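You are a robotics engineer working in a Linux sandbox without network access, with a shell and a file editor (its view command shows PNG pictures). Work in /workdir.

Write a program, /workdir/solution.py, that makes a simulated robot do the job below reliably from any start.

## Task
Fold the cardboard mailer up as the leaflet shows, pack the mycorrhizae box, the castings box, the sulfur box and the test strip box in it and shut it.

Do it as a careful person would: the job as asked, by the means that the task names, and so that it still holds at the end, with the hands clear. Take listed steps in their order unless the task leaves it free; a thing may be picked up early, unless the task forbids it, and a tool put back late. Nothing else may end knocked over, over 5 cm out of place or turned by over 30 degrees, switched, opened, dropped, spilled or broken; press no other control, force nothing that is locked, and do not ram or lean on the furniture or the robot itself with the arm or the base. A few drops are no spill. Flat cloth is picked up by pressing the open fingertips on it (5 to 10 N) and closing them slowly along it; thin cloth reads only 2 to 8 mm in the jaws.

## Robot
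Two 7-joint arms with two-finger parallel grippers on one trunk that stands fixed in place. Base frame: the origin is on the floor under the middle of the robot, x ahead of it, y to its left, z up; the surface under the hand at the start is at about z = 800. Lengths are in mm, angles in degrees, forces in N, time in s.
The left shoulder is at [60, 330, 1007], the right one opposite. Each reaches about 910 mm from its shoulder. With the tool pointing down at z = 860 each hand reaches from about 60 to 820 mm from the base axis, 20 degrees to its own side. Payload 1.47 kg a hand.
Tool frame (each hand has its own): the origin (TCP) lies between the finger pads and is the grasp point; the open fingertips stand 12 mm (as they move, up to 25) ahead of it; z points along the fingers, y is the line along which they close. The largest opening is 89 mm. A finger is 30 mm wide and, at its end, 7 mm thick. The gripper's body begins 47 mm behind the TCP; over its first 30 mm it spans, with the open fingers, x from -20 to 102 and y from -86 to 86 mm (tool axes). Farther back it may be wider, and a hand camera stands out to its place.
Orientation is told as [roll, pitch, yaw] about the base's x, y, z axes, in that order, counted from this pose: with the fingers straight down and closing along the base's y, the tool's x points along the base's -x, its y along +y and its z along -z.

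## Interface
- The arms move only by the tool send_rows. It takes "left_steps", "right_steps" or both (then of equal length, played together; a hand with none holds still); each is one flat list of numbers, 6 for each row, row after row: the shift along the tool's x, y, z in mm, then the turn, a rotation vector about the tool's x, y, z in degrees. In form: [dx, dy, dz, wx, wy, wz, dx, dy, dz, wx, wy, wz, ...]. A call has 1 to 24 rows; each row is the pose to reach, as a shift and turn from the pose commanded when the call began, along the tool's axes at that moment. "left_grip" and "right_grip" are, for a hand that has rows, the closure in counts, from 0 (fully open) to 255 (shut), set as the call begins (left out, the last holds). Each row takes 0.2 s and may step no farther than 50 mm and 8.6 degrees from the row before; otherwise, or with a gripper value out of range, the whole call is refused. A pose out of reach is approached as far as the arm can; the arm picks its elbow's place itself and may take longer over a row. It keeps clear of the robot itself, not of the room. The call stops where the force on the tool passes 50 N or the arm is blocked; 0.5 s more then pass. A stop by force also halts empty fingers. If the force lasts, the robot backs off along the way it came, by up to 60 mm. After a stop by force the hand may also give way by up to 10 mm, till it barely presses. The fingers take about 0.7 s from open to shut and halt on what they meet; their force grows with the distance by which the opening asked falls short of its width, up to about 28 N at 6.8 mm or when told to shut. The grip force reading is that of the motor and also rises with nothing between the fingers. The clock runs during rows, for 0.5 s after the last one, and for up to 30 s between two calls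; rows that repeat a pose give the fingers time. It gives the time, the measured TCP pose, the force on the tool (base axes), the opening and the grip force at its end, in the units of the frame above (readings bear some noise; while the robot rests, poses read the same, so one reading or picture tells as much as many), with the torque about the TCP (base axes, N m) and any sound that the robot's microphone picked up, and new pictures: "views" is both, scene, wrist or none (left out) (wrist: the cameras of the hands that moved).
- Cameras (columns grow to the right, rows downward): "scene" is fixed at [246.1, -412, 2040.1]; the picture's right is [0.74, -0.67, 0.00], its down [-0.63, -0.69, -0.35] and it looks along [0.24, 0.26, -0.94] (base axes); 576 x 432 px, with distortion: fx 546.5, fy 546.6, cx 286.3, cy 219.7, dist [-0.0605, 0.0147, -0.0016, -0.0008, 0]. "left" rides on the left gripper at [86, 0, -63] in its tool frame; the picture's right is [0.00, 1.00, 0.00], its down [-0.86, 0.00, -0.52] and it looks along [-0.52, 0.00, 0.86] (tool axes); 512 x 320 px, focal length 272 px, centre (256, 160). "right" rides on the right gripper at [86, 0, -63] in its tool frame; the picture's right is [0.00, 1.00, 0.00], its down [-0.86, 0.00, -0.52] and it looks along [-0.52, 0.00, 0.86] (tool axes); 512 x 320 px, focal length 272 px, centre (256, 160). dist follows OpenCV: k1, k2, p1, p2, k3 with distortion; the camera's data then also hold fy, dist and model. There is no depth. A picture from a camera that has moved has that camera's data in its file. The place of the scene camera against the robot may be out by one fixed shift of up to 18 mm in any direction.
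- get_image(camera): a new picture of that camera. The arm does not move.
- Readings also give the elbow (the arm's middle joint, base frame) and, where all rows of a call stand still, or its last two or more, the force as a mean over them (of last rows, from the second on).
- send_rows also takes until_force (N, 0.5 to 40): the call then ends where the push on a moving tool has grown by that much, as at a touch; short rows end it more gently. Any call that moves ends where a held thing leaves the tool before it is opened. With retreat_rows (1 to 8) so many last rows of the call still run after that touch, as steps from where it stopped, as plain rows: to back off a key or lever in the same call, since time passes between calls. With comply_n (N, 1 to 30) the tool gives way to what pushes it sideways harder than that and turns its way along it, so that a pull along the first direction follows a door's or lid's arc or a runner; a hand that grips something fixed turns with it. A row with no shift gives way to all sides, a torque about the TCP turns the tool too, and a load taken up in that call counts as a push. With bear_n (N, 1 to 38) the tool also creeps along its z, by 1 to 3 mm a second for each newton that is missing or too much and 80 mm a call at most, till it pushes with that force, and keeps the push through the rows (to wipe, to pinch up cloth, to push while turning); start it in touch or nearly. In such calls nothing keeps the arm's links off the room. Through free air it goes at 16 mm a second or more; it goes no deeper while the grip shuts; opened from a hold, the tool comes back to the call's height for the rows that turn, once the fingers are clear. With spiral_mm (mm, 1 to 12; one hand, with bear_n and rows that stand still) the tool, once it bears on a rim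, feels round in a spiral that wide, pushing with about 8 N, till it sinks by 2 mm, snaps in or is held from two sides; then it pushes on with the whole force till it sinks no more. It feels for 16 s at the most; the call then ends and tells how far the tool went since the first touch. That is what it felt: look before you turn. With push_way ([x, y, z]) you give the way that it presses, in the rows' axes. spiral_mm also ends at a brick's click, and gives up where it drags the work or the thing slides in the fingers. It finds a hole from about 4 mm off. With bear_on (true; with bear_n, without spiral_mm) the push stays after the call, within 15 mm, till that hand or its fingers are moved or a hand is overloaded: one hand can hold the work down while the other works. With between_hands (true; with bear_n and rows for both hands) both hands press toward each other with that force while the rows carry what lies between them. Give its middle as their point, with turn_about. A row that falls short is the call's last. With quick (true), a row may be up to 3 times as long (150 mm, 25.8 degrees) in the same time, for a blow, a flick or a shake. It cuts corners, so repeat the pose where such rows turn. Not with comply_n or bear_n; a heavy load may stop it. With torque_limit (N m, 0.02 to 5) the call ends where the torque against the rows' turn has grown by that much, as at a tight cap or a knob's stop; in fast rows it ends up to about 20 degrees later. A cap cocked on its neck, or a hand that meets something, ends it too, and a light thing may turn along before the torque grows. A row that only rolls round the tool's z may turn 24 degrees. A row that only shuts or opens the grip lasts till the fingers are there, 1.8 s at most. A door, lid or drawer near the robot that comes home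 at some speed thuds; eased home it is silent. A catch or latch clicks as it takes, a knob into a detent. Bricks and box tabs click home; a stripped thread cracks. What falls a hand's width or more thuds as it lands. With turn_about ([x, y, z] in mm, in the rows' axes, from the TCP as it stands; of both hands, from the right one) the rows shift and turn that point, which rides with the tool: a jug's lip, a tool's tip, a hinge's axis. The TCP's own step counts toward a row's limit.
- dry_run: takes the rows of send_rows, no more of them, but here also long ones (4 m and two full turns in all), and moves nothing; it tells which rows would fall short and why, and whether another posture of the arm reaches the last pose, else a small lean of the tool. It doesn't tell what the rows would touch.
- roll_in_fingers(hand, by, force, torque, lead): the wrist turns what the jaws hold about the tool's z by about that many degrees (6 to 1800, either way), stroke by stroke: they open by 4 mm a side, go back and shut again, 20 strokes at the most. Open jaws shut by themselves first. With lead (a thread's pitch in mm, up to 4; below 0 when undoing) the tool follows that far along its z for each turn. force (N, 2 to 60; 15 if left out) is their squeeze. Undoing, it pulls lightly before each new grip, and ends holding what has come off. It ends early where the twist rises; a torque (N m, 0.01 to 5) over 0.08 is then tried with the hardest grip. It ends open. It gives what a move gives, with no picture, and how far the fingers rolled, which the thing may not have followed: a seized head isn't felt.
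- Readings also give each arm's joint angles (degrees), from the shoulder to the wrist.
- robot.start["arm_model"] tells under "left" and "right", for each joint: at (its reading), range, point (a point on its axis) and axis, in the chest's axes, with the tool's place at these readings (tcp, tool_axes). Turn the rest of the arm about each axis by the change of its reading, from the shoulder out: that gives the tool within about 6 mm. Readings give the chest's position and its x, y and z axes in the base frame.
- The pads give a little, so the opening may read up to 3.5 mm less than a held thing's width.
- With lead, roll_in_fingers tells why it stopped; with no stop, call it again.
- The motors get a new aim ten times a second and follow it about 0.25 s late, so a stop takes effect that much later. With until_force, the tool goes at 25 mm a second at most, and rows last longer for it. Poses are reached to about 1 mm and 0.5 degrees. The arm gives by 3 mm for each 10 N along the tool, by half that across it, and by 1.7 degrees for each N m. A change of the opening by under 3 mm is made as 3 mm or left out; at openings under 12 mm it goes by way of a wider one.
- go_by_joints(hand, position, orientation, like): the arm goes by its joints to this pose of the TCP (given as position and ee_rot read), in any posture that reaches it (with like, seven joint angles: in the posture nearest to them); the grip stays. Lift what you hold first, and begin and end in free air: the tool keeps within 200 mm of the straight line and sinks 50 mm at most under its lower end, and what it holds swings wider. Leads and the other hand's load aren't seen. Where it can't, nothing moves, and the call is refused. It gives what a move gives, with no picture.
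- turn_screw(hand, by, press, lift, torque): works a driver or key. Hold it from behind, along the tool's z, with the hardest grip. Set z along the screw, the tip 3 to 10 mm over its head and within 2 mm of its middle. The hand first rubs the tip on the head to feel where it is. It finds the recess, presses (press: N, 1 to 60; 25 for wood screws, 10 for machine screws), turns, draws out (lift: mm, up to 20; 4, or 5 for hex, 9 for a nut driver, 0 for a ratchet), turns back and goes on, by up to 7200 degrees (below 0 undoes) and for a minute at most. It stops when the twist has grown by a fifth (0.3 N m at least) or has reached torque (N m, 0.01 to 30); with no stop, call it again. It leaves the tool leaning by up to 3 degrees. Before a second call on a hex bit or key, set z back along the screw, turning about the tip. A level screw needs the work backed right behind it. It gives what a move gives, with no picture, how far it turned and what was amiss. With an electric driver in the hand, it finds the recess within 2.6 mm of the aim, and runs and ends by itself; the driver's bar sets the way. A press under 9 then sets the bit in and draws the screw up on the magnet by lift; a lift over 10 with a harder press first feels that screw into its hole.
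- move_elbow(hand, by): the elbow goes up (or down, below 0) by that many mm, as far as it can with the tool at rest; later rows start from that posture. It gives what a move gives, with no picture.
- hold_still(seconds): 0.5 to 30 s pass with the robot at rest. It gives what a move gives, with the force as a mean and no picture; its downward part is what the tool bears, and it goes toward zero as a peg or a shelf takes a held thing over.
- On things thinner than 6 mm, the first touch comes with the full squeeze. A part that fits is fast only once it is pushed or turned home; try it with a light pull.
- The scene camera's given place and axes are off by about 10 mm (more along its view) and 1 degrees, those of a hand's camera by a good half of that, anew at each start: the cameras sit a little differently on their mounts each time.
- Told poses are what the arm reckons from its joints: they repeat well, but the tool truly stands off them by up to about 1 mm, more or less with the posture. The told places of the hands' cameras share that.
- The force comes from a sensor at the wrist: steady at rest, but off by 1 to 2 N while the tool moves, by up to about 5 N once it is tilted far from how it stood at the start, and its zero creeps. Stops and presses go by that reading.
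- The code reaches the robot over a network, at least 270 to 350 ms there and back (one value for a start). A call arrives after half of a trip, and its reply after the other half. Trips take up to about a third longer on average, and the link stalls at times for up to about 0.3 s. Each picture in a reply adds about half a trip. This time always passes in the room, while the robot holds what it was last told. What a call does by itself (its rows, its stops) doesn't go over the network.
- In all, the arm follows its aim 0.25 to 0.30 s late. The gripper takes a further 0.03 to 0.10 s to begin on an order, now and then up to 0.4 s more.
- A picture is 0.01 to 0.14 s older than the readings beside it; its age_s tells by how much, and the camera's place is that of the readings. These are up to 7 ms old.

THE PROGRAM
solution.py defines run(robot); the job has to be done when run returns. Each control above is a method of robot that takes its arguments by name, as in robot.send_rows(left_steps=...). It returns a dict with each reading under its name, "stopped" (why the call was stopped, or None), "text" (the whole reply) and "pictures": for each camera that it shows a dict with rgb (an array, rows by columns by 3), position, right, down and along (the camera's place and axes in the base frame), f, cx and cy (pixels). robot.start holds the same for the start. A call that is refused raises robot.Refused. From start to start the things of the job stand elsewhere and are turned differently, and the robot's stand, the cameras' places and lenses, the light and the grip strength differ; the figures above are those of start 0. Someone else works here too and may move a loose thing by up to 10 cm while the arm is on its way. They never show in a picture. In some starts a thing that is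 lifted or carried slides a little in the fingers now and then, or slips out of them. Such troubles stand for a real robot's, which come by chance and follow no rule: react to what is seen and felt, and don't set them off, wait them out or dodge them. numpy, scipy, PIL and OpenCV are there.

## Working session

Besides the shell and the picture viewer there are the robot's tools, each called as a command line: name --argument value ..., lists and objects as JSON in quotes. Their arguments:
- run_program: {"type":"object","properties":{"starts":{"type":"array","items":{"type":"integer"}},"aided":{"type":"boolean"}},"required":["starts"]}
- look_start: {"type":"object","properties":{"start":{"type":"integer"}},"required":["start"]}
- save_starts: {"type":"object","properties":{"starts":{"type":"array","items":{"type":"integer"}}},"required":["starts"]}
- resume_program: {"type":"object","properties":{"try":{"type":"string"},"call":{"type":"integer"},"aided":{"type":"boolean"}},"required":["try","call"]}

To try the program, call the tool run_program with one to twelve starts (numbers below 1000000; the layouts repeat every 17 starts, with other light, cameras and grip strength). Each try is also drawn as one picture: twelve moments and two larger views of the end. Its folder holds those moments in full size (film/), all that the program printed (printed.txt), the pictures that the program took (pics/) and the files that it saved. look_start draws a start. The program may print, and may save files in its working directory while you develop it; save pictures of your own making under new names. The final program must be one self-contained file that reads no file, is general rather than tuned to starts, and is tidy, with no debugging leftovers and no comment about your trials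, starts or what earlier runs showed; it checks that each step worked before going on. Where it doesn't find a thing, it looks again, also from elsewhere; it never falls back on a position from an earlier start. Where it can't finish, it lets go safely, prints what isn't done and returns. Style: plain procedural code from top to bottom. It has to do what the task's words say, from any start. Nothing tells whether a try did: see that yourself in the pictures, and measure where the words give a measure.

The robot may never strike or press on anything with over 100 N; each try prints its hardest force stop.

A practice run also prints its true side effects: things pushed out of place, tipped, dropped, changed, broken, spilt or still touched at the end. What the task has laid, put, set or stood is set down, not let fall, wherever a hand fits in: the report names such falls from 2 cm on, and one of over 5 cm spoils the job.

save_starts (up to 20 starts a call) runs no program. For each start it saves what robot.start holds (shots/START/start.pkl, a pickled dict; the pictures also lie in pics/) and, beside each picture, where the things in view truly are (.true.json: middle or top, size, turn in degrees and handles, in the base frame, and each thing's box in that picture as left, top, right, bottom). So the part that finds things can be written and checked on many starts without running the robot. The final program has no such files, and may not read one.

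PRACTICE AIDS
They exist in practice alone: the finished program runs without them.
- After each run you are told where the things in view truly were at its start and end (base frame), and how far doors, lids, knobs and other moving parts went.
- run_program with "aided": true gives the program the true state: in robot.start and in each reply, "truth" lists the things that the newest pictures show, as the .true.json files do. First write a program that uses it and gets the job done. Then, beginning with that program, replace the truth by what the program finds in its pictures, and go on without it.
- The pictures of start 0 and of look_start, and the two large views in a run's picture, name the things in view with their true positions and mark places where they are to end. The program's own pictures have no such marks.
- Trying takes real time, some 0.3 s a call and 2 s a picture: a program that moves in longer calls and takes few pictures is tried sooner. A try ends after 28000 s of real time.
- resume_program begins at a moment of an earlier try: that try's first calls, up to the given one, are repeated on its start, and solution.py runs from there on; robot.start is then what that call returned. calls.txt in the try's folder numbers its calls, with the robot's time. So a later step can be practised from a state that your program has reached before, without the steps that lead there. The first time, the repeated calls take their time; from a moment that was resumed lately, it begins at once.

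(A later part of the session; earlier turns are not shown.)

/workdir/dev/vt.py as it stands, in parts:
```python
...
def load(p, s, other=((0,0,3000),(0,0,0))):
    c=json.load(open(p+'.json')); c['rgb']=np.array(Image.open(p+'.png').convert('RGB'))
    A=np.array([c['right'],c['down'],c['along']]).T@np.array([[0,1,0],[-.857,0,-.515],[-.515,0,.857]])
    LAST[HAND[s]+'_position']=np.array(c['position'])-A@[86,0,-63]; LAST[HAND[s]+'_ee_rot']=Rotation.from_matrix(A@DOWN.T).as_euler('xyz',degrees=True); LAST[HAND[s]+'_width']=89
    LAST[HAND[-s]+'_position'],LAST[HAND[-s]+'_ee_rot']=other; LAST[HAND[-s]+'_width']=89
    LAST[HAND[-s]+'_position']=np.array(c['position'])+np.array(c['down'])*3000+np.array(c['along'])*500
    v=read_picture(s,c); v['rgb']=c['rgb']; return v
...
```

run_program --starts '[102,105,107,109,110,111,113,114,118,104]'

```text
start 102: the program ran to its end; ended at 968 s after 415 calls; force stops 0; side effects: none; picture: runs/080_start102/film.png
truly, at the start (base frame, mm): cardboard mailer middle [520.0, 11.0, 801.0], turned -109.0 degrees; mycorrhizae box middle [391.0, 261.0, 810.0], turned 11.0 degrees; cardboard mailer inside top [524.0, 9.0, 803.0], turned -109.0 degrees; castings box middle [515.0, 240.0, 810.0], turned 17.0 degrees; sulfur box middle [397.0, -297.0, 810.0], turned -13.0 degrees; test strip box middle [527.0, -312.0, 810.0], turned -25.0 degrees; cardboard mailer right front ear middle [412.0, -65.0, 801.0], turned to -0.0 degrees (shut 90.0, open 0.0); cardboard mailer right inner wall middle [462.0, -153.0, 801.0], turned to -0.0 degrees (shut 90.0, open 0.0); cardboard mailer right wall top middle [472.0, -126.0, 801.0], turned to -0.0 degrees (shut 90.0, open 0.0); cardboard mailer left front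 ear middle [483.0, 137.0, 801.0], turned to -0.0 degrees (shut 90.0, open 0.0); cardboard mailer right outer wall middle [482.0, -98.0, 801.0], turned to -0.0 degrees (shut 90.0, open 0.0); cardboard mailer front wall middle [446.0, 36.0, 801.0], turned to 0.0 degrees (shut 90.0, open 0.0); cardboard mailer right back ear middle [557.0, -116.0, 801.0], turned to 0.0 degrees (shut 90.0, open 0.0); cardboard mailer left outer wall middle [558.0, 119.0, 801.0], turned to -0.0 degrees (shut 90.0, open 0.0); cardboard mailer left wall top middle [568.0, 147.0, 801.0], turned to -0.0 degrees (shut 90.0, open 0.0); cardboard mailer left inner wall middle [577.0, 175.0, 801.0], turned to -0.0 degrees (shut 90.0, open 0.0)
truly, at the end (base frame, mm): cardboard mailer inside top [491.0, -13.0, 803.0], turned -95.0 degrees; cardboard mailer left wall top middle [494.0, 73.0, 854.0], turned to 93.0 degrees (shut 90.0, open 0.0); cardboard mailer right wall top middle [479.0, -97.0, 854.0], turned to 93.5 degrees (shut 90.0, open 0.0); cardboard mailer left outer wall middle [495.0, 76.0, 828.0], turned to 89.5 degrees (shut 90.0, open 0.0); cardboard mailer right outer wall middle [479.0, -100.0, 828.0], turned to 89.5 degrees (shut 90.0, open 0.0); cardboard mailer left lid wing middle [494.0, 65.0, 833.0], turned to 88.8 degrees (shut 90.0, open 0.0); cardboard mailer right lid wing middle [480.0, -89.0, 833.0], turned to 88.8 degrees (shut 90.0, open 0.0); cardboard mailer right inner wall middle [479.0, -93.0, 828.0], turned to 85.7 degrees (shut 90.0, open 0.0); cardboard mailer lid middle [487.0, -12.0, 852.0], turned to 91.3 degrees (shut 90.0, open 0.0); cardboard mailer front wall middle [435.0, -8.0, 828.0], turned to 89.1 degrees (shut 90.0, open 0.0); cardboard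 mailer tuck flap middle [438.0, -8.0, 827.0], turned to 88.2 degrees (shut 90.0, open 0.0); cardboard mailer back wall middle [537.0, -17.0, 828.0], turned to 91.3 degrees (shut 90.0, open 0.0); small spray bottle middle [620.0, -485.0, 912.0], turned 110.0 degrees; mycorrhizae pouch middle [809.0, 378.0, 854.0], turned -121.0 degrees; ball of twine middle [673.0, 544.0, 835.0], turned -91.0 degrees; pouch top middle [869.0, 342.0, 927.0]
truly, parts that move: cardboard mailer right front ear turns from 90 (shut) to 0 (open) degrees: -0 at the start, -4.7 to 151.3 on the way, 89.4 at the end; cardboard mailer right inner wall turns from 90 (shut) to 0 (open) degrees: -0 at the start, -0 to 104.6 on the way, 85.7 at the end; cardboard mailer right wall top turns from 90 (shut) to 0 (open) degrees: -0 at the start, -0.3 to 98.4 on the way, 93.5 at the end; cardboard mailer left front ear turns from 90 (shut) to 0 (open) degrees: -0 at the start, -4.7 to 147.1 on the way, 89.4 at the end; cardboard mailer right outer wall turns from 90 (shut) to 0 (open) degrees: -0 at the start, -0.1 to 93.1 on the way, 89.5 at the end; cardboard mailer front wall turns from 90 (shut) to 0 (open) degrees: 0 at the start, 0 to 136.9 on the way, 89.1 at the end; cardboard mailer right back ear turns from 90 (shut) to 0 (open) degrees: 0 at the start, -10.2 to 142.5 on the way, 89.4 at the end; cardboard mailer left outer wall turns from 90 (shut) to 0 (open) degrees: -0 at the start, -0.1 to 90.5 on the way, 89.5 at the end
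Could not pack the sulfur box: the jaws shut on nothing
The mailer is folded, packed and shut.

start 105: the program ran to its end; ended at 941 s after 400 calls; force stops 0; side effects: none; picture: runs/080_start105/film.png
truly, at the start (base frame, mm): cardboard mailer middle [533.0, -82.0, 801.0], turned -91.0 degrees; mycorrhizae box middle [451.0, 168.0, 810.0], turned 1.0 degrees; cardboard mailer inside top [537.0, -82.0, 803.0], turned -91.0 degrees; castings box middle [590.0, 168.0, 810.0], turned 16.0 degrees; sulfur box middle [453.0, -384.0, 810.0], turned -11.0 degrees; test strip box middle [584.0, -386.0, 810.0], turned 0.0 degrees; cardboard mailer right front ear middle [454.0, -188.0, 801.0], turned to -0.0 degrees (shut 90.0, open 0.0); cardboard mailer right inner wall middle [530.0, -256.0, 801.0], turned to -0.0 degrees (shut 90.0, open 0.0); cardboard mailer right wall top middle [530.0, -227.0, 801.0], turned to -0.0 degrees (shut 90.0, open 0.0); cardboard mailer right outer wall middle [531.0, -197.0, 801.0], turned to -0.0 degrees (shut 90.0, open 0.0); cardboard mailer left front ear middle [458.0, 26.0, 801.0], turned to -0.0 degrees (shut 90.0, open 0.0); cardboard mailer front wall middle [455.0, -81.0, 801.0], turned to 0.0 degrees (shut 90.0, open 0.0); cardboard mailer left inner wall middle [535.0, 91.0, 801.0], turned to -0.0 degrees (shut 90.0, open 0.0); cardboard mailer left wall top middle [535.0, 62.0, 801.0], turned to -0.0 degrees (shut 90.0, open 0.0); cardboard mailer left outer wall middle [534.0, 33.0, 801.0], turned to -0.0 degrees (shut 90.0, open 0.0); cardboard mailer right back ear middle [607.0, -191.0, 801.0], turned to 0.0 degrees (shut 90.0, open 0.0)
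truly, at the end (base frame, mm): cardboard mailer inside top [513.0, -103.0, 803.0], turned -86.0 degrees; cardboard mailer left wall top middle [503.0, -19.0, 854.0], turned to 93.2 degrees (shut 90.0, open 0.0); cardboard mailer right wall top middle [516.0, -189.0, 854.0], turned to 93.4 degrees (shut 90.0, open 0.0); cardboard mailer left outer wall middle [503.0, -15.0, 828.0], turned to 89.5 degrees (shut 90.0, open 0.0); cardboard mailer right outer wall middle [516.0, -192.0, 828.0], turned to 89.5 degrees (shut 90.0, open 0.0); cardboard mailer left lid wing middle [504.0, -26.0, 833.0], turned to 88.8 degrees (shut 90.0, open 0.0); cardboard mailer right lid wing middle [516.0, -181.0, 833.0], turned to 88.8 degrees (shut 90.0, open 0.0); cardboard mailer left inner wall middle [503.0, -22.0, 828.0], turned to 86.0 degrees (shut 90.0, open 0.0); cardboard mailer right inner wall middle [515.0, -185.0, 828.0], turned to 85.8 degrees (shut 90.0, open 0.0); cardboard mailer lid middle [510.0, -104.0, 852.0], turned to 91.4 degrees (shut 90.0, open 0.0); cardboard mailer front wall middle [458.0, -107.0, 828.0], turned to 89.2 degrees (shut 90.0, open 0.0); cardboard mailer tuck flap middle [461.0, -107.0, 827.0], turned to 88.1 degrees (shut 90.0, open 0.0); cardboard mailer back wall middle [560.0, -100.0, 828.0], turned to 91.3 degrees (shut 90.0, open 0.0); small spray bottle middle [670.0, -585.0, 912.0], turned 110.0 degrees; small spray bottle trigger middle [680.0, -614.0, 980.0], turned to -0.0 degrees (shut 0.0, open 20.0); potting scoop middle [608.0, 431.0, 821.0], turned -83.0 degrees
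truly, parts that move: cardboard mailer right front ear turns from 90 (shut) to 0 (open) degrees: -0 at the start, -5.5 to 148.9 on the way, 89.4 at the end; cardboard mailer right inner wall turns from 90 (shut) to 0 (open) degrees: -0 at the start, -0 to 107.7 on the way, 85.8 at the end; cardboard mailer right wall top turns from 90 (shut) to 0 (open) degrees: -0 at the start, -0.3 to 98.2 on the way, 93.4 at the end; cardboard mailer right outer wall turns from 90 (shut) to 0 (open) degrees: -0 at the start, -0.1 to 91 on the way, 89.5 at the end; cardboard mailer left front ear turns from 90 (shut) to 0 (open) degrees: -0 at the start, -5.5 to 147.9 on the way, 89.4 at the end; cardboard mailer front wall turns from 90 (shut) to 0 (open) degrees: 0 at the start, 0 to 137.3 on the way, 89.2 at the end; cardboard mailer left inner wall turns from 90 (shut) to 0 (open) degrees: -0 at the start, -0 to 107.8 on the way, 86 at the end; cardboard mailer left wall top turns from 90 (shut) to 0 (open) degrees: -0 at the start, -0 to 97.9 on the way, 93.2 at the end
The mailer is folded, packed and shut.

start 107: the program ran to its end; ended at 1038 s after 440 calls; force stops 1, the hardest at 50 N; side effects: mycorrhizae box was let fall 3 cm into its place; picture: runs/080_start107/film.png
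truly, at the start (base frame, mm): cardboard mailer middle [585.0, 53.0, 801.0], turned -88.0 degrees; mycorrhizae box middle [493.0, 274.0, 810.0], turned 24.0 degrees; cardboard mailer inside top [589.0, 53.0, 803.0], turned -88.0 degrees; castings box middle [615.0, 317.0, 810.0], turned 0.0 degrees; sulfur box middle [520.0, -252.0, 810.0], turned -1.0 degrees; test strip box middle [649.0, -208.0, 810.0], turned -5.0 degrees; cardboard mailer right front ear middle [511.0, -57.0, 801.0], turned to -0.0 degrees (shut 90.0, open 0.0); cardboard mailer left front ear middle [505.0, 158.0, 801.0], turned to -0.0 degrees (shut 90.0, open 0.0); cardboard mailer right inner wall middle [590.0, -121.0, 801.0], turned to -0.0 degrees (shut 90.0, open 0.0); cardboard mailer right wall top middle [589.0, -92.0, 801.0], turned to -0.0 degrees (shut 90.0, open 0.0); cardboard mailer right outer wall middle [588.0, -62.0, 801.0], turned to -0.0 degrees (shut 90.0, open 0.0); cardboard mailer front wall middle [507.0, 51.0, 801.0], turned to 0.0 degrees (shut 90.0, open 0.0); cardboard mailer left wall top middle [580.0, 198.0, 801.0], turned to -0.0 degrees (shut 90.0, open 0.0); cardboard mailer left inner wall middle [580.0, 227.0, 801.0], turned to -0.0 degrees (shut 90.0, open 0.0); cardboard mailer left outer wall middle [581.0, 168.0, 801.0], turned to -0.0 degrees (shut 90.0, open 0.0)
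truly, at the end (base frame, mm): mycorrhizae box middle [538.0, 65.0, 813.0], turned -85.0 degrees; cardboard mailer inside top [519.0, 25.0, 803.0], turned -85.0 degrees; castings box middle [495.0, 56.0, 813.0], turned -83.0 degrees; sulfur box middle [542.0, -8.0, 813.0], turned 93.0 degrees; test strip box middle [498.0, -10.0, 813.0], turned -84.0 degrees; cardboard mailer left wall top middle [508.0, 109.0, 854.0], turned to 93.4 degrees (shut 90.0, open 0.0); cardboard mailer right wall top middle [522.0, -60.0, 854.0], turned to 93.2 degrees (shut 90.0, open 0.0); cardboard mailer left outer wall middle [508.0, 113.0, 828.0], turned to 89.5 degrees (shut 90.0, open 0.0); cardboard mailer right outer wall middle [522.0, -64.0, 828.0], turned to 89.5 degrees (shut 90.0, open 0.0); cardboard mailer left lid wing middle [509.0, 102.0, 833.0], turned to 88.8 degrees (shut 90.0, open 0.0); cardboard mailer right lid wing middle [522.0, -53.0, 833.0], turned to 88.8 degrees (shut 90.0, open 0.0); cardboard mailer left inner wall middle [508.0, 106.0, 828.0], turned to 85.8 degrees (shut 90.0, open 0.0); cardboard mailer right inner wall middle [522.0, -57.0, 828.0], turned to 86.0 degrees (shut 90.0, open 0.0); cardboard mailer lid middle [515.0, 24.0, 852.0], turned to 91.4 degrees (shut 90.0, open 0.0); cardboard mailer front wall middle [463.0, 20.0, 828.0], turned to 89.2 degrees (shut 90.0, open 0.0); cardboard mailer tuck flap middle [466.0, 20.0, 827.0], turned to 88.1 degrees (shut 90.0, open 0.0)
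truly, parts that move: cardboard mailer right front ear turns from 90 (shut) to 0 (open) degrees: -0 at the start, -3.8 to 151.2 on the way, 89.4 at the end; cardboard mailer left front ear turns from 90 (shut) to 0 (open) degrees: -0 at the start, -3.8 to 149.8 on the way, 89.4 at the end; cardboard mailer right inner wall turns from 90 (shut) to 0 (open) degrees: -0 at the start, -0 to 106.6 on the way, 86 at the end; cardboard mailer right wall top turns from 90 (shut) to 0 (open) degrees: -0 at the start, -0.2 to 98.1 on the way, 93.2 at the end; cardboard mailer right outer wall turns from 90 (shut) to 0 (open) degrees: -0 at the start, -0.1 to 90.6 on the way, 89.5 at the end; cardboard mailer front wall turns from 90 (shut) to 0 (open) degrees: 0 at the start, 0 to 136.5 on the way, 89.2 at the end; cardboard mailer left wall top turns from 90 (shut) to 0 (open) degrees: -0 at the start, -0 to 97.9 on the way, 93.4 at the end; cardboard mailer left inner wall turns from 90 (shut) to 0 (open) degrees: -0 at the start, -0 to 108.9 on the way, 85.8 at the end
Could not pack the mycorrhizae box: the fingers come down on something
Could not pack the mycorrhizae box: it lies short of its place
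The mailer is folded, packed and shut.

start 109: the program ran to its end; ended at 958 s after 398 calls; force stops 0; side effects: none; picture: runs/080_start109/film.png
truly, at the start (base frame, mm): cardboard mailer middle [553.0, -55.0, 801.0], turned -68.0 degrees; mycorrhizae box middle [443.0, 189.0, 810.0], turned 3.0 degrees; cardboard mailer inside top [557.0, -54.0, 803.0], turned -68.0 degrees; castings box middle [597.0, 222.0, 810.0], turned -16.0 degrees; sulfur box middle [443.0, -320.0, 810.0], turned -12.0 degrees; test strip box middle [586.0, -352.0, 810.0], turned 20.0 degrees; cardboard mailer right front ear middle [522.0, -184.0, 801.0], turned to -0.0 degrees (shut 90.0, open 0.0); cardboard mailer right wall top middle [607.0, -190.0, 801.0], turned to -0.0 degrees (shut 90.0, open 0.0); cardboard mailer front wall middle [481.0, -85.0, 801.0], turned to 0.0 degrees (shut 90.0, open 0.0); cardboard mailer right inner wall middle [618.0, -217.0, 801.0], turned to -0.0 degrees (shut 90.0, open 0.0); cardboard mailer right outer wall middle [596.0, -162.0, 801.0], turned to -0.0 degrees (shut 90.0, open 0.0); cardboard mailer left inner wall middle [488.0, 106.0, 801.0], turned to -0.0 degrees (shut 90.0, open 0.0); cardboard mailer left front ear middle [442.0, 15.0, 801.0], turned to -0.0 degrees (shut 90.0, open 0.0); cardboard mailer left wall top middle [499.0, 79.0, 801.0], turned to -0.0 degrees (shut 90.0, open 0.0); cardboard mailer left outer wall middle [510.0, 51.0, 801.0], turned to -0.0 degrees (shut 90.0, open 0.0); cardboard mailer right back ear middle [664.0, -126.0, 801.0], turned to 0.0 degrees (shut 90.0, open 0.0)
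truly, at the end (base frame, mm): cardboard mailer inside top [521.0, -61.0, 803.0], turned -80.0 degrees; cardboard mailer left wall top middle [501.0, 22.0, 854.0], turned to 92.7 degrees (shut 90.0, open 0.0); cardboard mailer right wall top middle [532.0, -146.0, 854.0], turned to 93.5 degrees (shut 90.0, open 0.0); cardboard mailer left outer wall middle [501.0, 25.0, 828.0], turned to 89.5 degrees (shut 90.0, open 0.0); cardboard mailer right outer wall middle [532.0, -149.0, 828.0], turned to 89.5 degrees (shut 90.0, open 0.0); cardboard mailer left lid wing middle [504.0, 14.0, 833.0], turned to 88.8 degrees (shut 90.0, open 0.0); cardboard mailer left inner wall middle [502.0, 18.0, 828.0], turned to 86.5 degrees (shut 90.0, open 0.0); cardboard mailer right lid wing middle [531.0, -138.0, 833.0], turned to 88.8 degrees (shut 90.0, open 0.0); cardboard mailer right inner wall middle [531.0, -142.0, 828.0], turned to 85.7 degrees (shut 90.0, open 0.0); cardboard mailer lid middle [517.0, -62.0, 852.0], turned to 91.5 degrees (shut 90.0, open 0.0); cardboard mailer front wall middle [466.0, -71.0, 828.0], turned to 89.3 degrees (shut 90.0, open 0.0); cardboard mailer tuck flap middle [469.0, -71.0, 827.0], turned to 88.0 degrees (shut 90.0, open 0.0); cardboard mailer back wall middle [567.0, -53.0, 828.0], turned to 91.2 degrees (shut 90.0, open 0.0); small spray bottle middle [670.0, -535.0, 912.0], turned 110.0 degrees; mailer leaflet middle [925.0, -205.0, 933.0], turned -90.0 degrees
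truly, parts that move: cardboard mailer right front ear turns from 90 (shut) to 0 (open) degrees: -0 at the start, -6.1 to 148.7 on the way, 89.4 at the end; cardboard mailer right wall top turns from 90 (shut) to 0 (open) degrees: -0 at the start, -0.2 to 98.2 on the way, 93.5 at the end; cardboard mailer front wall turns from 90 (shut) to 0 (open) degrees: 0 at the start, 0 to 137.6 on the way, 89.3 at the end; cardboard mailer right inner wall turns from 90 (shut) to 0 (open) degrees: -0 at the start, -0 to 109.1 on the way, 85.7 at the end; cardboard mailer right outer wall turns from 90 (shut) to 0 (open) degrees: -0 at the start, -0.1 to 90.5 on the way, 89.5 at the end; cardboard mailer left inner wall turns from 90 (shut) to 0 (open) degrees: -0 at the start, -0 to 106.9 on the way, 86.5 at the end; cardboard mailer left front ear turns from 90 (shut) to 0 (open) degrees: -0 at the start, -6.1 to 149.8 on the way, 89.4 at the end; cardboard mailer left wall top turns from 90 (shut) to 0 (open) degrees: -0 at the start, -0 to 93.9 on the way, 92.7 at the end
The mailer is folded, packed and shut.

start 110: the program ran to its end; ended at 971 s after 399 calls; force stops 0; side effects: none; picture: runs/080_start110/film.png
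truly, at the start (base frame, mm): cardboard mailer middle [564.0, 33.0, 801.0], turned -62.0 degrees; mycorrhizae box middle [482.0, 273.0, 810.0], turned 1.0 degrees; cardboard mailer inside top [568.0, 35.0, 803.0], turned -62.0 degrees; castings box middle [587.0, 264.0, 810.0], turned 9.0 degrees; sulfur box middle [445.0, -261.0, 810.0], turned 1.0 degrees; test strip box middle [565.0, -295.0, 810.0], turned 5.0 degrees; cardboard mailer right front ear middle [547.0, -97.0, 801.0], turned to -0.0 degrees (shut 90.0, open 0.0); cardboard mailer front wall middle [496.0, -3.0, 801.0], turned to 0.0 degrees (shut 90.0, open 0.0); cardboard mailer right wall top middle [632.0, -94.0, 801.0], turned to -0.0 degrees (shut 90.0, open 0.0); cardboard mailer right outer wall middle [618.0, -68.0, 801.0], turned to -0.0 degrees (shut 90.0, open 0.0); cardboard mailer right inner wall middle [646.0, -120.0, 801.0], turned to -0.0 degrees (shut 90.0, open 0.0); cardboard mailer left front ear middle [446.0, 92.0, 801.0], turned to -0.0 degrees (shut 90.0, open 0.0); cardboard mailer left inner wall middle [483.0, 187.0, 801.0], turned to -0.0 degrees (shut 90.0, open 0.0); cardboard mailer left wall top middle [496.0, 161.0, 801.0], turned to -0.0 degrees (shut 90.0, open 0.0); cardboard mailer left outer wall middle [510.0, 135.0, 801.0], turned to -0.0 degrees (shut 90.0, open 0.0); cardboard mailer right back ear middle [682.0, -25.0, 801.0], turned to 0.0 degrees (shut 90.0, open 0.0)
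truly, at the end (base frame, mm): mycorrhizae box middle [532.0, 41.0, 813.0], turned -83.0 degrees; cardboard mailer inside top [511.0, 5.0, 803.0], turned -82.0 degrees; castings box middle [484.0, 34.0, 813.0], turned 98.0 degrees; sulfur box middle [540.0, -25.0, 813.0], turned 98.0 degrees; test strip box middle [495.0, -30.0, 813.0], turned 97.0 degrees; cardboard mailer left wall top middle [495.0, 89.0, 854.0], turned to 93.5 degrees (shut 90.0, open 0.0); cardboard mailer right wall top middle [519.0, -80.0, 854.0], turned to 92.8 degrees (shut 90.0, open 0.0); cardboard mailer left outer wall middle [495.0, 92.0, 828.0], turned to 89.5 degrees (shut 90.0, open 0.0); cardboard mailer right outer wall middle [520.0, -83.0, 828.0], turned to 89.5 degrees (shut 90.0, open 0.0); cardboard mailer left lid wing middle [497.0, 81.0, 833.0], turned to 88.8 degrees (shut 90.0, open 0.0); cardboard mailer right lid wing middle [519.0, -72.0, 833.0], turned to 88.8 degrees (shut 90.0, open 0.0); cardboard mailer right inner wall middle [519.0, -76.0, 828.0], turned to 86.4 degrees (shut 90.0, open 0.0); cardboard mailer lid middle [508.0, 5.0, 852.0], turned to 91.5 degrees (shut 90.0, open 0.0); cardboard mailer front wall middle [456.0, -3.0, 828.0], turned to 89.3 degrees (shut 90.0, open 0.0); cardboard mailer tuck flap middle [459.0, -2.0, 827.0], turned to 88.0 degrees (shut 90.0, open 0.0); cardboard mailer back wall middle [558.0, 12.0, 828.0], turned to 91.2 degrees (shut 90.0, open 0.0)
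truly, parts that move: cardboard mailer right front ear turns from 90 (shut) to 0 (open) degrees: -0 at the start, -2.8 to 150.6 on the way, 89.4 at the end; cardboard mailer front wall turns from 90 (shut) to 0 (open) degrees: 0 at the start, 0 to 135.9 on the way, 89.3 at the end; cardboard mailer right wall top turns from 90 (shut) to 0 (open) degrees: -0 at the start, -0.2 to 97.9 on the way, 92.8 at the end; cardboard mailer right outer wall turns from 90 (shut) to 0 (open) degrees: -0 at the start, -0.1 to 90.5 on the way, 89.5 at the end; cardboard mailer right inner wall turns from 90 (shut) to 0 (open) degrees: -0 at the start, -0 to 108.8 on the way, 86.4 at the end; cardboard mailer left front ear turns from 90 (shut) to 0 (open) degrees: -0 at the start, -2.8 to 151.7 on the way, 89.4 at the end; cardboard mailer left inner wall turns from 90 (shut) to 0 (open) degrees: -0 at the start, -0 to 100.1 on the way, 85.7 at the end; cardboard mailer left wall top turns from 90 (shut) to 0 (open) degrees: -0 at the start, -0 to 97.8 on the way, 93.5 at the end
The mailer is folded, packed and shut.

start 111: the program ran to its end; ended at 994 s after 414 calls; force stops 0; side effects: none; picture: runs/080_start111/film.png
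truly, at the start (base frame, mm): cardboard mailer middle [599.0, 66.0, 801.0], turned -100.0 degrees; mycorrhizae box middle [522.0, 305.0, 810.0], turned -31.0 degrees; cardboard mailer inside top [603.0, 66.0, 803.0], turned -100.0 degrees; castings box middle [617.0, 309.0, 810.0], turned -9.0 degrees; sulfur box middle [499.0, -262.0, 810.0], turned 16.0 degrees; test strip box middle [615.0, -255.0, 810.0], turned 11.0 degrees; cardboard mailer right front ear middle [505.0, -26.0, 801.0], turned to -0.0 degrees (shut 90.0, open 0.0); cardboard mailer left front ear middle [542.0, 185.0, 801.0], turned to -0.0 degrees (shut 90.0, open 0.0); cardboard mailer front wall middle [522.0, 80.0, 801.0], turned to 0.0 degrees (shut 90.0, open 0.0); cardboard mailer right inner wall middle [569.0, -105.0, 801.0], turned to -0.0 degrees (shut 90.0, open 0.0); cardboard mailer right wall top middle [574.0, -76.0, 801.0], turned to -0.0 degrees (shut 90.0, open 0.0); cardboard mailer right outer wall middle [579.0, -47.0, 801.0], turned to -0.0 degrees (shut 90.0, open 0.0); cardboard mailer left outer wall middle [618.0, 180.0, 801.0], turned to -0.0 degrees (shut 90.0, open 0.0); cardboard mailer left wall top middle [624.0, 209.0, 801.0], turned to -0.0 degrees (shut 90.0, open 0.0); cardboard mailer left inner wall middle [628.0, 238.0, 801.0], turned to -0.0 degrees (shut 90.0, open 0.0); cardboard mailer right back ear middle [656.0, -52.0, 801.0], turned to 0.0 degrees (shut 90.0, open 0.0)
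truly, at the end (base frame, mm): mycorrhizae box middle [543.0, 69.0, 813.0], turned -85.0 degrees; cardboard mailer inside top [522.0, 34.0, 803.0], turned -85.0 degrees; castings box middle [499.0, 65.0, 813.0], turned 94.0 degrees; sulfur box middle [550.0, 4.0, 813.0], turned 95.0 degrees; test strip box middle [504.0, 0.0, 813.0], turned 95.0 degrees; cardboard mailer left wall top middle [510.0, 118.0, 854.0], turned to 93.5 degrees (shut 90.0, open 0.0); cardboard mailer right wall top middle [525.0, -52.0, 854.0], turned to 93.2 degrees (shut 90.0, open 0.0); cardboard mailer left outer wall middle [510.0, 121.0, 828.0], turned to 89.5 degrees (shut 90.0, open 0.0); cardboard mailer right outer wall middle [526.0, -55.0, 828.0], turned to 89.5 degrees (shut 90.0, open 0.0); cardboard mailer left lid wing middle [512.0, 110.0, 833.0], turned to 88.8 degrees (shut 90.0, open 0.0); cardboard mailer right lid wing middle [525.0, -44.0, 833.0], turned to 88.8 degrees (shut 90.0, open 0.0); cardboard mailer right inner wall middle [525.0, -48.0, 828.0], turned to 86.0 degrees (shut 90.0, open 0.0); cardboard mailer lid middle [518.0, 33.0, 852.0], turned to 91.4 degrees (shut 90.0, open 0.0); cardboard mailer front wall middle [466.0, 29.0, 828.0], turned to 89.2 degrees (shut 90.0, open 0.0); cardboard mailer tuck flap middle [469.0, 29.0, 827.0], turned to 88.1 degrees (shut 90.0, open 0.0); cardboard mailer back wall middle [569.0, 38.0, 828.0], turned to 91.3 degrees (shut 90.0, open 0.0)
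truly, parts that move: cardboard mailer right front ear turns from 90 (shut) to 0 (open) degrees: -0 at the start, -3.7 to 150.5 on the way, 89.4 at the end; cardboard mailer left front ear turns from 90 (shut) to 0 (open) degrees: -0 at the start, -3.7 to 147.8 on the way, 89.4 at the end; cardboard mailer front wall turns from 90 (shut) to 0 (open) degrees: 0 at the start, 0 to 136.4 on the way, 89.2 at the end; cardboard mailer right inner wall turns from 90 (shut) to 0 (open) degrees: -0 at the start, -0 to 108.8 on the way, 86 at the end; cardboard mailer right wall top turns from 90 (shut) to 0 (open) degrees: -0 at the start, -0.3 to 98 on the way, 93.2 at the end; cardboard mailer right outer wall turns from 90 (shut) to 0 (open) degrees: -0 at the start, -0.1 to 90.6 on the way, 89.5 at the end; cardboard mailer left outer wall turns from 90 (shut) to 0 (open) degrees: -0 at the start, -0.1 to 90.5 on the way, 89.5 at the end; cardboard mailer left wall top turns from 90 (shut) to 0 (open) degrees: -0 at the start, -0 to 98 on the way, 93.5 at the end
Could not pack the castings box: it has been moved
The mailer is folded, packed and shut.

start 113: the program ran to its end; ended at 1493 s after 847 calls; force stops 0; side effects: none; picture: runs/080_start113/film.png
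truly, at the start (base frame, mm): cardboard mailer middle [587.0, -41.0, 801.0], turned -98.0 degrees; mycorrhizae box middle [503.0, 198.0, 810.0], turned -31.0 degrees; cardboard mailer inside top [591.0, -42.0, 803.0], turned -98.0 degrees; castings box middle [605.0, 214.0, 810.0], turned 14.0 degrees; sulfur box middle [516.0, -356.0, 810.0], turned -5.0 degrees; test strip box middle [616.0, -354.0, 810.0], turned -19.0 degrees; cardboard mailer right front ear middle [496.0, -137.0, 801.0], turned to -0.0 degrees (shut 90.0, open 0.0); cardboard mailer right inner wall middle [563.0, -214.0, 801.0], turned to -0.0 degrees (shut 90.0, open 0.0); cardboard mailer right wall top middle [567.0, -185.0, 801.0], turned to -0.0 degrees (shut 90.0, open 0.0); cardboard mailer right outer wall middle [571.0, -155.0, 801.0], turned to -0.0 degrees (shut 90.0, open 0.0); cardboard mailer front wall middle [510.0, -31.0, 801.0], turned to 0.0 degrees (shut 90.0, open 0.0); cardboard mailer left front ear middle [526.0, 75.0, 801.0], turned to -0.0 degrees (shut 90.0, open 0.0); cardboard mailer right back ear middle [648.0, -158.0, 801.0], turned to 0.0 degrees (shut 90.0, open 0.0); cardboard mailer left outer wall middle [603.0, 73.0, 801.0], turned to -0.0 degrees (shut 90.0, open 0.0); cardboard mailer left wall top middle [607.0, 102.0, 801.0], turned to -0.0 degrees (shut 90.0, open 0.0); cardboard mailer left inner wall middle [611.0, 131.0, 801.0], turned to -0.0 degrees (shut 90.0, open 0.0)
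truly, at the end (base frame, mm): cardboard mailer inside top [510.0, -64.0, 803.0], turned -86.0 degrees; cardboard mailer left wall top middle [501.0, 21.0, 854.0], turned to 93.6 degrees (shut 90.0, open 0.0); cardboard mailer right wall top middle [511.0, -149.0, 854.0], turned to 93.3 degrees (shut 90.0, open 0.0); cardboard mailer left outer wall middle [500.0, 24.0, 828.0], turned to 89.5 degrees (shut 90.0, open 0.0); cardboard mailer right outer wall middle [511.0, -153.0, 828.0], turned to 89.5 degrees (shut 90.0, open 0.0); cardboard mailer left lid wing middle [502.0, 13.0, 833.0], turned to 88.8 degrees (shut 90.0, open 0.0); cardboard mailer left inner wall middle [501.0, 17.0, 828.0], turned to 85.6 degrees (shut 90.0, open 0.0); cardboard mailer right lid wing middle [511.0, -142.0, 833.0], turned to 88.8 degrees (shut 90.0, open 0.0); cardboard mailer right inner wall middle [511.0, -146.0, 828.0], turned to 85.9 degrees (shut 90.0, open 0.0); cardboard mailer lid middle [506.0, -64.0, 852.0], turned to 91.4 degrees (shut 90.0, open 0.0); cardboard mailer front wall middle [454.0, -68.0, 828.0], turned to 89.2 degrees (shut 90.0, open 0.0); cardboard mailer tuck flap middle [457.0, -67.0, 827.0], turned to 88.1 degrees (shut 90.0, open 0.0); cardboard mailer back wall middle [557.0, -61.0, 828.0], turned to 91.3 degrees (shut 90.0, open 0.0); small spray bottle middle [720.0, -535.0, 912.0], turned 110.0 degrees
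truly, parts that move: cardboard mailer right front ear turns from 90 (shut) to 0 (open) degrees: -0 at the start, -6.5 to 150.4 on the way, 89.4 at the end; cardboard mailer right inner wall turns from 90 (shut) to 0 (open) degrees: -0 at the start, -0 to 109.3 on the way, 85.9 at the end; cardboard mailer right wall top turns from 90 (shut) to 0 (open) degrees: -0 at the start, -0.2 to 98.2 on the way, 93.3 at the end; cardboard mailer right outer wall turns from 90 (shut) to 0 (open) degrees: -0 at the start, -0.1 to 91.3 on the way, 89.5 at the end; cardboard mailer front wall turns from 90 (shut) to 0 (open) degrees: 0 at the start, 0 to 137.8 on the way, 89.2 at the end; cardboard mailer left front ear turns from 90 (shut) to 0 (open) degrees: -0 at the start, -6.5 to 147.4 on the way, 89.4 at the end; cardboard mailer right back ear turns from 90 (shut) to 0 (open) degrees: 0 at the start, -9.7 to 142.2 on the way, 89.4 at the end; cardboard mailer left outer wall turns from 90 (shut) to 0 (open) degrees: -0 at the start, -0.1 to 90.5 on the way, 89.5 at the end
Could not shut the lid: the lid does not stay shut
The mailer is folded, packed and shut.

start 114: the program ran to its end; ended at 984 s after 398 calls; force stops 0; side effects: none; picture: runs/080_start114/film.png
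truly, at the start (base frame, mm): cardboard mailer middle [499.0, 39.0, 801.0], turned -78.0 degrees; mycorrhizae box middle [406.0, 310.0, 810.0], turned 11.0 degrees; cardboard mailer inside top [503.0, 39.0, 803.0], turned -78.0 degrees; castings box middle [521.0, 305.0, 810.0], turned -31.0 degrees; sulfur box middle [433.0, -244.0, 810.0], turned -3.0 degrees; test strip box middle [544.0, -259.0, 810.0], turned 0.0 degrees; cardboard mailer left inner wall middle [464.0, 209.0, 801.0], turned to -0.0 degrees (shut 90.0, open 0.0); cardboard mailer left wall top middle [470.0, 181.0, 801.0], turned to -0.0 degrees (shut 90.0, open 0.0); cardboard mailer left front ear middle [403.0, 128.0, 801.0], turned to -0.0 degrees (shut 90.0, open 0.0); cardboard mailer left outer wall middle [476.0, 151.0, 801.0], turned to -0.0 degrees (shut 90.0, open 0.0); cardboard mailer right front ear middle [446.0, -82.0, 801.0], turned to -0.0 degrees (shut 90.0, open 0.0); cardboard mailer left back ear middle [553.0, 159.0, 801.0], turned to 0.0 degrees (shut 90.0, open 0.0); cardboard mailer front wall middle [423.0, 23.0, 801.0], turned to 0.0 degrees (shut 90.0, open 0.0); cardboard mailer right wall top middle [528.0, -103.0, 801.0], turned to -0.0 degrees (shut 90.0, open 0.0); cardboard mailer right outer wall middle [522.0, -74.0, 801.0], turned to -0.0 degrees (shut 90.0, open 0.0); cardboard mailer right inner wall middle [534.0, -132.0, 801.0], turned to -0.0 degrees (shut 90.0, open 0.0)
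truly, at the end (base frame, mm): mycorrhizae box middle [508.0, 73.0, 813.0], turned -85.0 degrees; cardboard mailer inside top [488.0, 37.0, 803.0], turned -83.0 degrees; castings box middle [463.0, 67.0, 813.0], turned -81.0 degrees; sulfur box middle [514.0, 7.0, 813.0], turned 95.0 degrees; test strip box middle [470.0, 2.0, 813.0], turned 97.0 degrees; cardboard mailer right wall top middle [495.0, -48.0, 854.0], turned to 92.9 degrees (shut 90.0, open 0.0); cardboard mailer left wall top middle [473.0, 121.0, 854.0], turned to 93.6 degrees (shut 90.0, open 0.0); cardboard mailer right outer wall middle [495.0, -51.0, 828.0], turned to 89.5 degrees (shut 90.0, open 0.0); cardboard mailer left outer wall middle [472.0, 125.0, 828.0], turned to 89.5 degrees (shut 90.0, open 0.0); cardboard mailer right lid wing middle [494.0, -40.0, 833.0], turned to 88.8 degrees (shut 90.0, open 0.0); cardboard mailer left lid wing middle [475.0, 114.0, 833.0], turned to 88.8 degrees (shut 90.0, open 0.0); cardboard mailer right inner wall middle [494.0, -44.0, 828.0], turned to 86.4 degrees (shut 90.0, open 0.0); cardboard mailer left inner wall middle [473.0, 118.0, 828.0], turned to 85.7 degrees (shut 90.0, open 0.0); cardboard mailer lid middle [484.0, 37.0, 852.0], turned to 91.4 degrees (shut 90.0, open 0.0); cardboard mailer front wall middle [432.0, 30.0, 828.0], turned to 89.2 degrees (shut 90.0, open 0.0); cardboard mailer tuck flap middle [435.0, 31.0, 827.0], turned to 88.1 degrees (shut 90.0, open 0.0)
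truly, parts that move: cardboard mailer left inner wall turns from 90 (shut) to 0 (open) degrees: -0 at the start, -0 to 105 on the way, 85.7 at the end; cardboard mailer left wall top turns from 90 (shut) to 0 (open) degrees: -0 at the start, -0 to 98.1 on the way, 93.6 at the end; cardboard mailer left front ear turns from 90 (shut) to 0 (open) degrees: -0 at the start, -4.4 to 148.9 on the way, 89.4 at the end; cardboard mailer left outer wall turns from 90 (shut) to 0 (open) degrees: -0 at the start, -0.1 to 90.5 on the way, 89.5 at the end; cardboard mailer right front ear turns from 90 (shut) to 0 (open) degrees: -0 at the start, -4.4 to 148.8 on the way, 89.4 at the end; cardboard mailer left back ear turns from 90 (shut) to 0 (open) degrees: 0 at the start, -10.2 to 143.9 on the way, 89.4 at the end; cardboard mailer front wall turns from 90 (shut) to 0 (open) degrees: 0 at the start, 0 to 136.8 on the way, 89.2 at the end; cardboard mailer right wall top turns from 90 (shut) to 0 (open) degrees: -0 at the start, -0.2 to 98.1 on the way, 92.9 at the end
The mailer is folded, packed and shut.

start 118: the program ran to its end; ended at 1009 s after 418 calls; force stops 0; side effects: none; picture: runs/080_start118/film.png
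truly, at the start (base frame, mm): cardboard mailer middle [599.0, 92.0, 801.0], turned -98.0 degrees; mycorrhizae box middle [499.0, 375.0, 810.0], turned -4.0 degrees; cardboard mailer inside top [603.0, 92.0, 803.0], turned -98.0 degrees; castings box middle [602.0, 370.0, 810.0], turned -6.0 degrees; sulfur box middle [502.0, -175.0, 810.0], turned -21.0 degrees; test strip box middle [611.0, -209.0, 810.0], turned 14.0 degrees; cardboard mailer left front ear middle [538.0, 210.0, 801.0], turned to -0.0 degrees (shut 90.0, open 0.0); cardboard mailer front wall middle [522.0, 104.0, 801.0], turned to 0.0 degrees (shut 90.0, open 0.0); cardboard mailer left outer wall middle [615.0, 206.0, 801.0], turned to -0.0 degrees (shut 90.0, open 0.0); cardboard mailer left wall top middle [620.0, 236.0, 801.0], turned to -0.0 degrees (shut 90.0, open 0.0); cardboard mailer left inner wall middle [624.0, 264.0, 801.0], turned to -0.0 degrees (shut 90.0, open 0.0); cardboard mailer right front ear middle [507.0, -3.0, 801.0], turned to -0.0 degrees (shut 90.0, open 0.0); cardboard mailer left back ear middle [690.0, 188.0, 801.0], turned to 0.0 degrees (shut 90.0, open 0.0); cardboard mailer right inner wall middle [574.0, -80.0, 801.0], turned to -0.0 degrees (shut 90.0, open 0.0); cardboard mailer right outer wall middle [582.0, -21.0, 801.0], turned to -0.0 degrees (shut 90.0, open 0.0); cardboard mailer right wall top middle [578.0, -51.0, 801.0], turned to -0.0 degrees (shut 90.0, open 0.0)
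truly, at the end (base frame, mm): mycorrhizae box middle [540.0, 134.0, 813.0], turned -88.0 degrees; cardboard mailer inside top [517.0, 101.0, 803.0], turned -88.0 degrees; castings box middle [495.0, 133.0, 813.0], turned -88.0 degrees; sulfur box middle [542.0, 67.0, 813.0], turned 94.0 degrees; test strip box middle [500.0, 66.0, 813.0], turned 91.0 degrees; cardboard mailer right wall top middle [517.0, 15.0, 854.0], turned to 93.4 degrees (shut 90.0, open 0.0); cardboard mailer left wall top middle [509.0, 186.0, 854.0], turned to 93.6 degrees (shut 90.0, open 0.0); cardboard mailer left outer wall middle [509.0, 189.0, 828.0], turned to 89.5 degrees (shut 90.0, open 0.0); cardboard mailer right outer wall middle [517.0, 12.0, 828.0], turned to 89.5 degrees (shut 90.0, open 0.0); cardboard mailer right lid wing middle [517.0, 23.0, 833.0], turned to 88.8 degrees (shut 90.0, open 0.0); cardboard mailer left lid wing middle [510.0, 178.0, 833.0], turned to 88.8 degrees (shut 90.0, open 0.0); cardboard mailer right inner wall middle [517.0, 19.0, 828.0], turned to 85.8 degrees (shut 90.0, open 0.0); cardboard mailer left inner wall middle [510.0, 182.0, 828.0], turned to 85.6 degrees (shut 90.0, open 0.0); cardboard mailer lid middle [513.0, 100.0, 852.0], turned to 91.3 degrees (shut 90.0, open 0.0); cardboard mailer front wall middle [461.0, 98.0, 828.0], turned to 89.1 degrees (shut 90.0, open 0.0); cardboard mailer tuck flap middle [464.0, 98.0, 827.0], turned to 88.2 degrees (shut 90.0, open 0.0)
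truly, parts that move: cardboard mailer left front ear turns from 90 (shut) to 0 (open) degrees: -0 at the start, -5.1 to 148.1 on the way, 89.4 at the end; cardboard mailer front wall turns from 90 (shut) to 0 (open) degrees: 0 at the start, 0 to 137.1 on the way, 89.1 at the end; cardboard mailer left outer wall turns from 90 (shut) to 0 (open) degrees: -0 at the start, -0.1 to 90.5 on the way, 89.5 at the end; cardboard mailer left wall top turns from 90 (shut) to 0 (open) degrees: -0 at the start, -0 to 98.1 on the way, 93.6 at the end; cardboard mailer left inner wall turns from 90 (shut) to 0 (open) degrees: -0 at the start, -0 to 99.7 on the way, 85.6 at the end; cardboard mailer right front ear turns from 90 (shut) to 0 (open) degrees: -0 at the start, -5.1 to 150.7 on the way, 89.4 at the end; cardboard mailer left back ear turns from 90 (shut) to 0 (open) degrees: 0 at the start, -9.7 to 141.9 on the way, 89.4 at the end; cardboard mailer right inner wall turns from 90 (shut) to 0 (open) degrees: -0 at the start, -0 to 109.5 on the way, 85.8 at the end
Could not pack the mycorrhizae box: the jaws shut on nothing
The mailer is folded, packed and shut.

start 104: the program ran to its end; ended at 1049 s after 442 calls; force stops 0; side effects: none; picture: runs/080_start104/film.png
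truly, at the start (base frame, mm): cardboard mailer middle [546.0, 9.0, 801.0], turned -79.0 degrees; mycorrhizae box middle [476.0, 249.0, 810.0], turned 28.0 degrees; cardboard mailer inside top [549.0, 9.0, 803.0], turned -79.0 degrees; castings box middle [573.0, 253.0, 810.0], turned -11.0 degrees; sulfur box middle [465.0, -295.0, 810.0], turned 12.0 degrees; test strip box middle [589.0, -315.0, 810.0], turned -2.0 degrees; cardboard mailer right front ear middle [491.0, -112.0, 801.0], turned to -0.0 degrees (shut 90.0, open 0.0); cardboard mailer right inner wall middle [580.0, -162.0, 801.0], turned to -0.0 degrees (shut 90.0, open 0.0); cardboard mailer right wall top middle [574.0, -134.0, 801.0], turned to -0.0 degrees (shut 90.0, open 0.0); cardboard mailer right outer wall middle [568.0, -104.0, 801.0], turned to -0.0 degrees (shut 90.0, open 0.0); cardboard mailer front wall middle [469.0, -7.0, 801.0], turned to 0.0 degrees (shut 90.0, open 0.0); cardboard mailer left front ear middle [449.0, 99.0, 801.0], turned to -0.0 degrees (shut 90.0, open 0.0); cardboard mailer left inner wall middle [511.0, 179.0, 801.0], turned to -0.0 degrees (shut 90.0, open 0.0); cardboard mailer left wall top middle [517.0, 151.0, 801.0], turned to -0.0 degrees (shut 90.0, open 0.0); cardboard mailer left outer wall middle [523.0, 121.0, 801.0], turned to -0.0 degrees (shut 90.0, open 0.0); cardboard mailer right back ear middle [642.0, -82.0, 801.0], turned to 0.0 degrees (shut 90.0, open 0.0)
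truly, at the end (base frame, mm): cardboard mailer inside top [517.0, -16.0, 803.0], turned -85.0 degrees; cardboard mailer left wall top middle [505.0, 69.0, 854.0], turned to 93.9 degrees (shut 90.0, open 0.0); cardboard mailer right wall top middle [520.0, -101.0, 854.0], turned to 93.2 degrees (shut 90.0, open 0.0); cardboard mailer left outer wall middle [505.0, 72.0, 828.0], turned to 89.5 degrees (shut 90.0, open 0.0); cardboard mailer right outer wall middle [520.0, -104.0, 828.0], turned to 89.5 degrees (shut 90.0, open 0.0); cardboard mailer left lid wing middle [507.0, 61.0, 833.0], turned to 88.8 degrees (shut 90.0, open 0.0); cardboard mailer right lid wing middle [520.0, -93.0, 833.0], turned to 88.8 degrees (shut 90.0, open 0.0); cardboard mailer left inner wall middle [506.0, 65.0, 828.0], turned to 85.3 degrees (shut 90.0, open 0.0); cardboard mailer right inner wall middle [520.0, -97.0, 828.0], turned to 86.0 degrees (shut 90.0, open 0.0); cardboard mailer lid middle [513.0, -16.0, 852.0], turned to 91.5 degrees (shut 90.0, open 0.0); cardboard mailer front wall middle [461.0, -21.0, 828.0], turned to 89.3 degrees (shut 90.0, open 0.0); cardboard mailer tuck flap middle [464.0, -20.0, 827.0], turned to 88.0 degrees (shut 90.0, open 0.0); cardboard mailer back wall middle [563.0, -12.0, 828.0], turned to 91.2 degrees (shut 90.0, open 0.0); small spray bottle middle [670.0, -485.0, 912.0], turned 110.0 degrees
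truly, parts that move: cardboard mailer right front ear turns from 90 (shut) to 0 (open) degrees: -0 at the start, -5.6 to 151.1 on the way, 89.4 at the end; cardboard mailer right inner wall turns from 90 (shut) to 0 (open) degrees: -0 at the start, -0 to 107 on the way, 86 at the end; cardboard mailer right wall top turns from 90 (shut) to 0 (open) degrees: -0 at the start, -0.2 to 98.2 on the way, 93.2 at the end; cardboard mailer right outer wall turns from 90 (shut) to 0 (open) degrees: -0 at the start, -0.1 to 91.5 on the way, 89.5 at the end; cardboard mailer front wall turns from 90 (shut) to 0 (open) degrees: 0 at the start, 0 to 137.3 on the way, 89.3 at the end; cardboard mailer left front ear turns from 90 (shut) to 0 (open) degrees: -0 at the start, -5.6 to 147.8 on the way, 89.4 at the end; cardboard mailer left inner wall turns from 90 (shut) to 0 (open) degrees: -0 at the start, -0 to 109.2 on the way, 85.3 at the end; cardboard mailer left wall top turns from 90 (shut) to 0 (open) degrees: -0 at the start, -0.1 to 97.8 on the way, 93.9 at the end
Could not pack the sulfur box: the jaws shut on nothing
Could not shut the lid: the lid catches on something
The mailer is folded, packed and shut.
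```

```bash
cd /workdir && cmp solution.py dev/final_v2.py && echo same; python3 - <<'E'
import glob, cv2, numpy as np, json, os
ims=[]
for st in (102,105,107,109,110,111,113,114,118,104):
    best=None
    for f in sorted(glob.glob('runs/080_start%d/pics/*_[lr]*.json'%st)):
        c=json.load(open(f))
        if abs(c['position'][2]-1038)<6 and abs(c['along'][2]+0.857)<0.03: best=f
    im=cv2.imread(best[:-4]+'png')[20:230,110:400]; im=(255*(im/255.)**0.65).astype('u1'); im=cv2.resize(im,None,fx=1.3,fy=1.3)
    cv2.putText(im,'%d %s'%(st,os.path.basename(best)[:-5]),(5,20),0,0.6,(0,0,255),2); ims.append(im)
cv2.imwrite('v/inside.png',np.vstack([np.hstack(ims[:5]),np.hstack(ims[5:])]))
E
awk '{t=$2; if (NR>1) printf "%s:%s:%.1f ", $1, substr($4,1,2), t-p; p=t}' runs/080_start113/calls.txt | cut -c1-12000 | tr ' ' '\n' | awk -F: '{k=$2" "$3; if (k==q) n++; else {if (n>3) print s, q, n; n=1; s=$1; q=k}} END {print s,q,n}'; ls runs/080_start113/pics/*.png | xargs -n1 basename | tr '\n' ' '
```

```text
same
408 se 1.2 4
439 se 1.2 4
479 se 1.2 4
487 se 1.2 4
514 se 1.2 4
523 se 1.2 4
531 se 1.2 4
540 se 1.2 4
561 se 1.2 4
570 se 1.2 4
607 se 1.2 4
633 se 1.0 4
645 se 1.0 4
654 se 1.0 4
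667 se 1.0 4
723 se 1.2 4
743 se 1.2 4
768 se 1.0 4
780 se 1.0 4
803 se 1.0 4
   1
000_left.png 000_right.png 000_scene.png 001_left.png 004_left.png 005_right.png 011_left.png 012_right.png 016_left.png 018_right.png 030_left.png 070_left.png 104_right.png 129_left.png 154_right.png 179_right.png 221_right.png 248_left.png 278_left.png 281_left.png 285_left.png 287_left.png 300_left.png 305_left.png 309_left.png 311_left.png 325_left.png 329_right.png 333_right.png 335_right.png 348_right.png 352_right.png 356_right.png 358_right.png 372_right.png 391_left.png 409_right.png 432_left.png 875_left.png 887_left.png 908_left.png 
```

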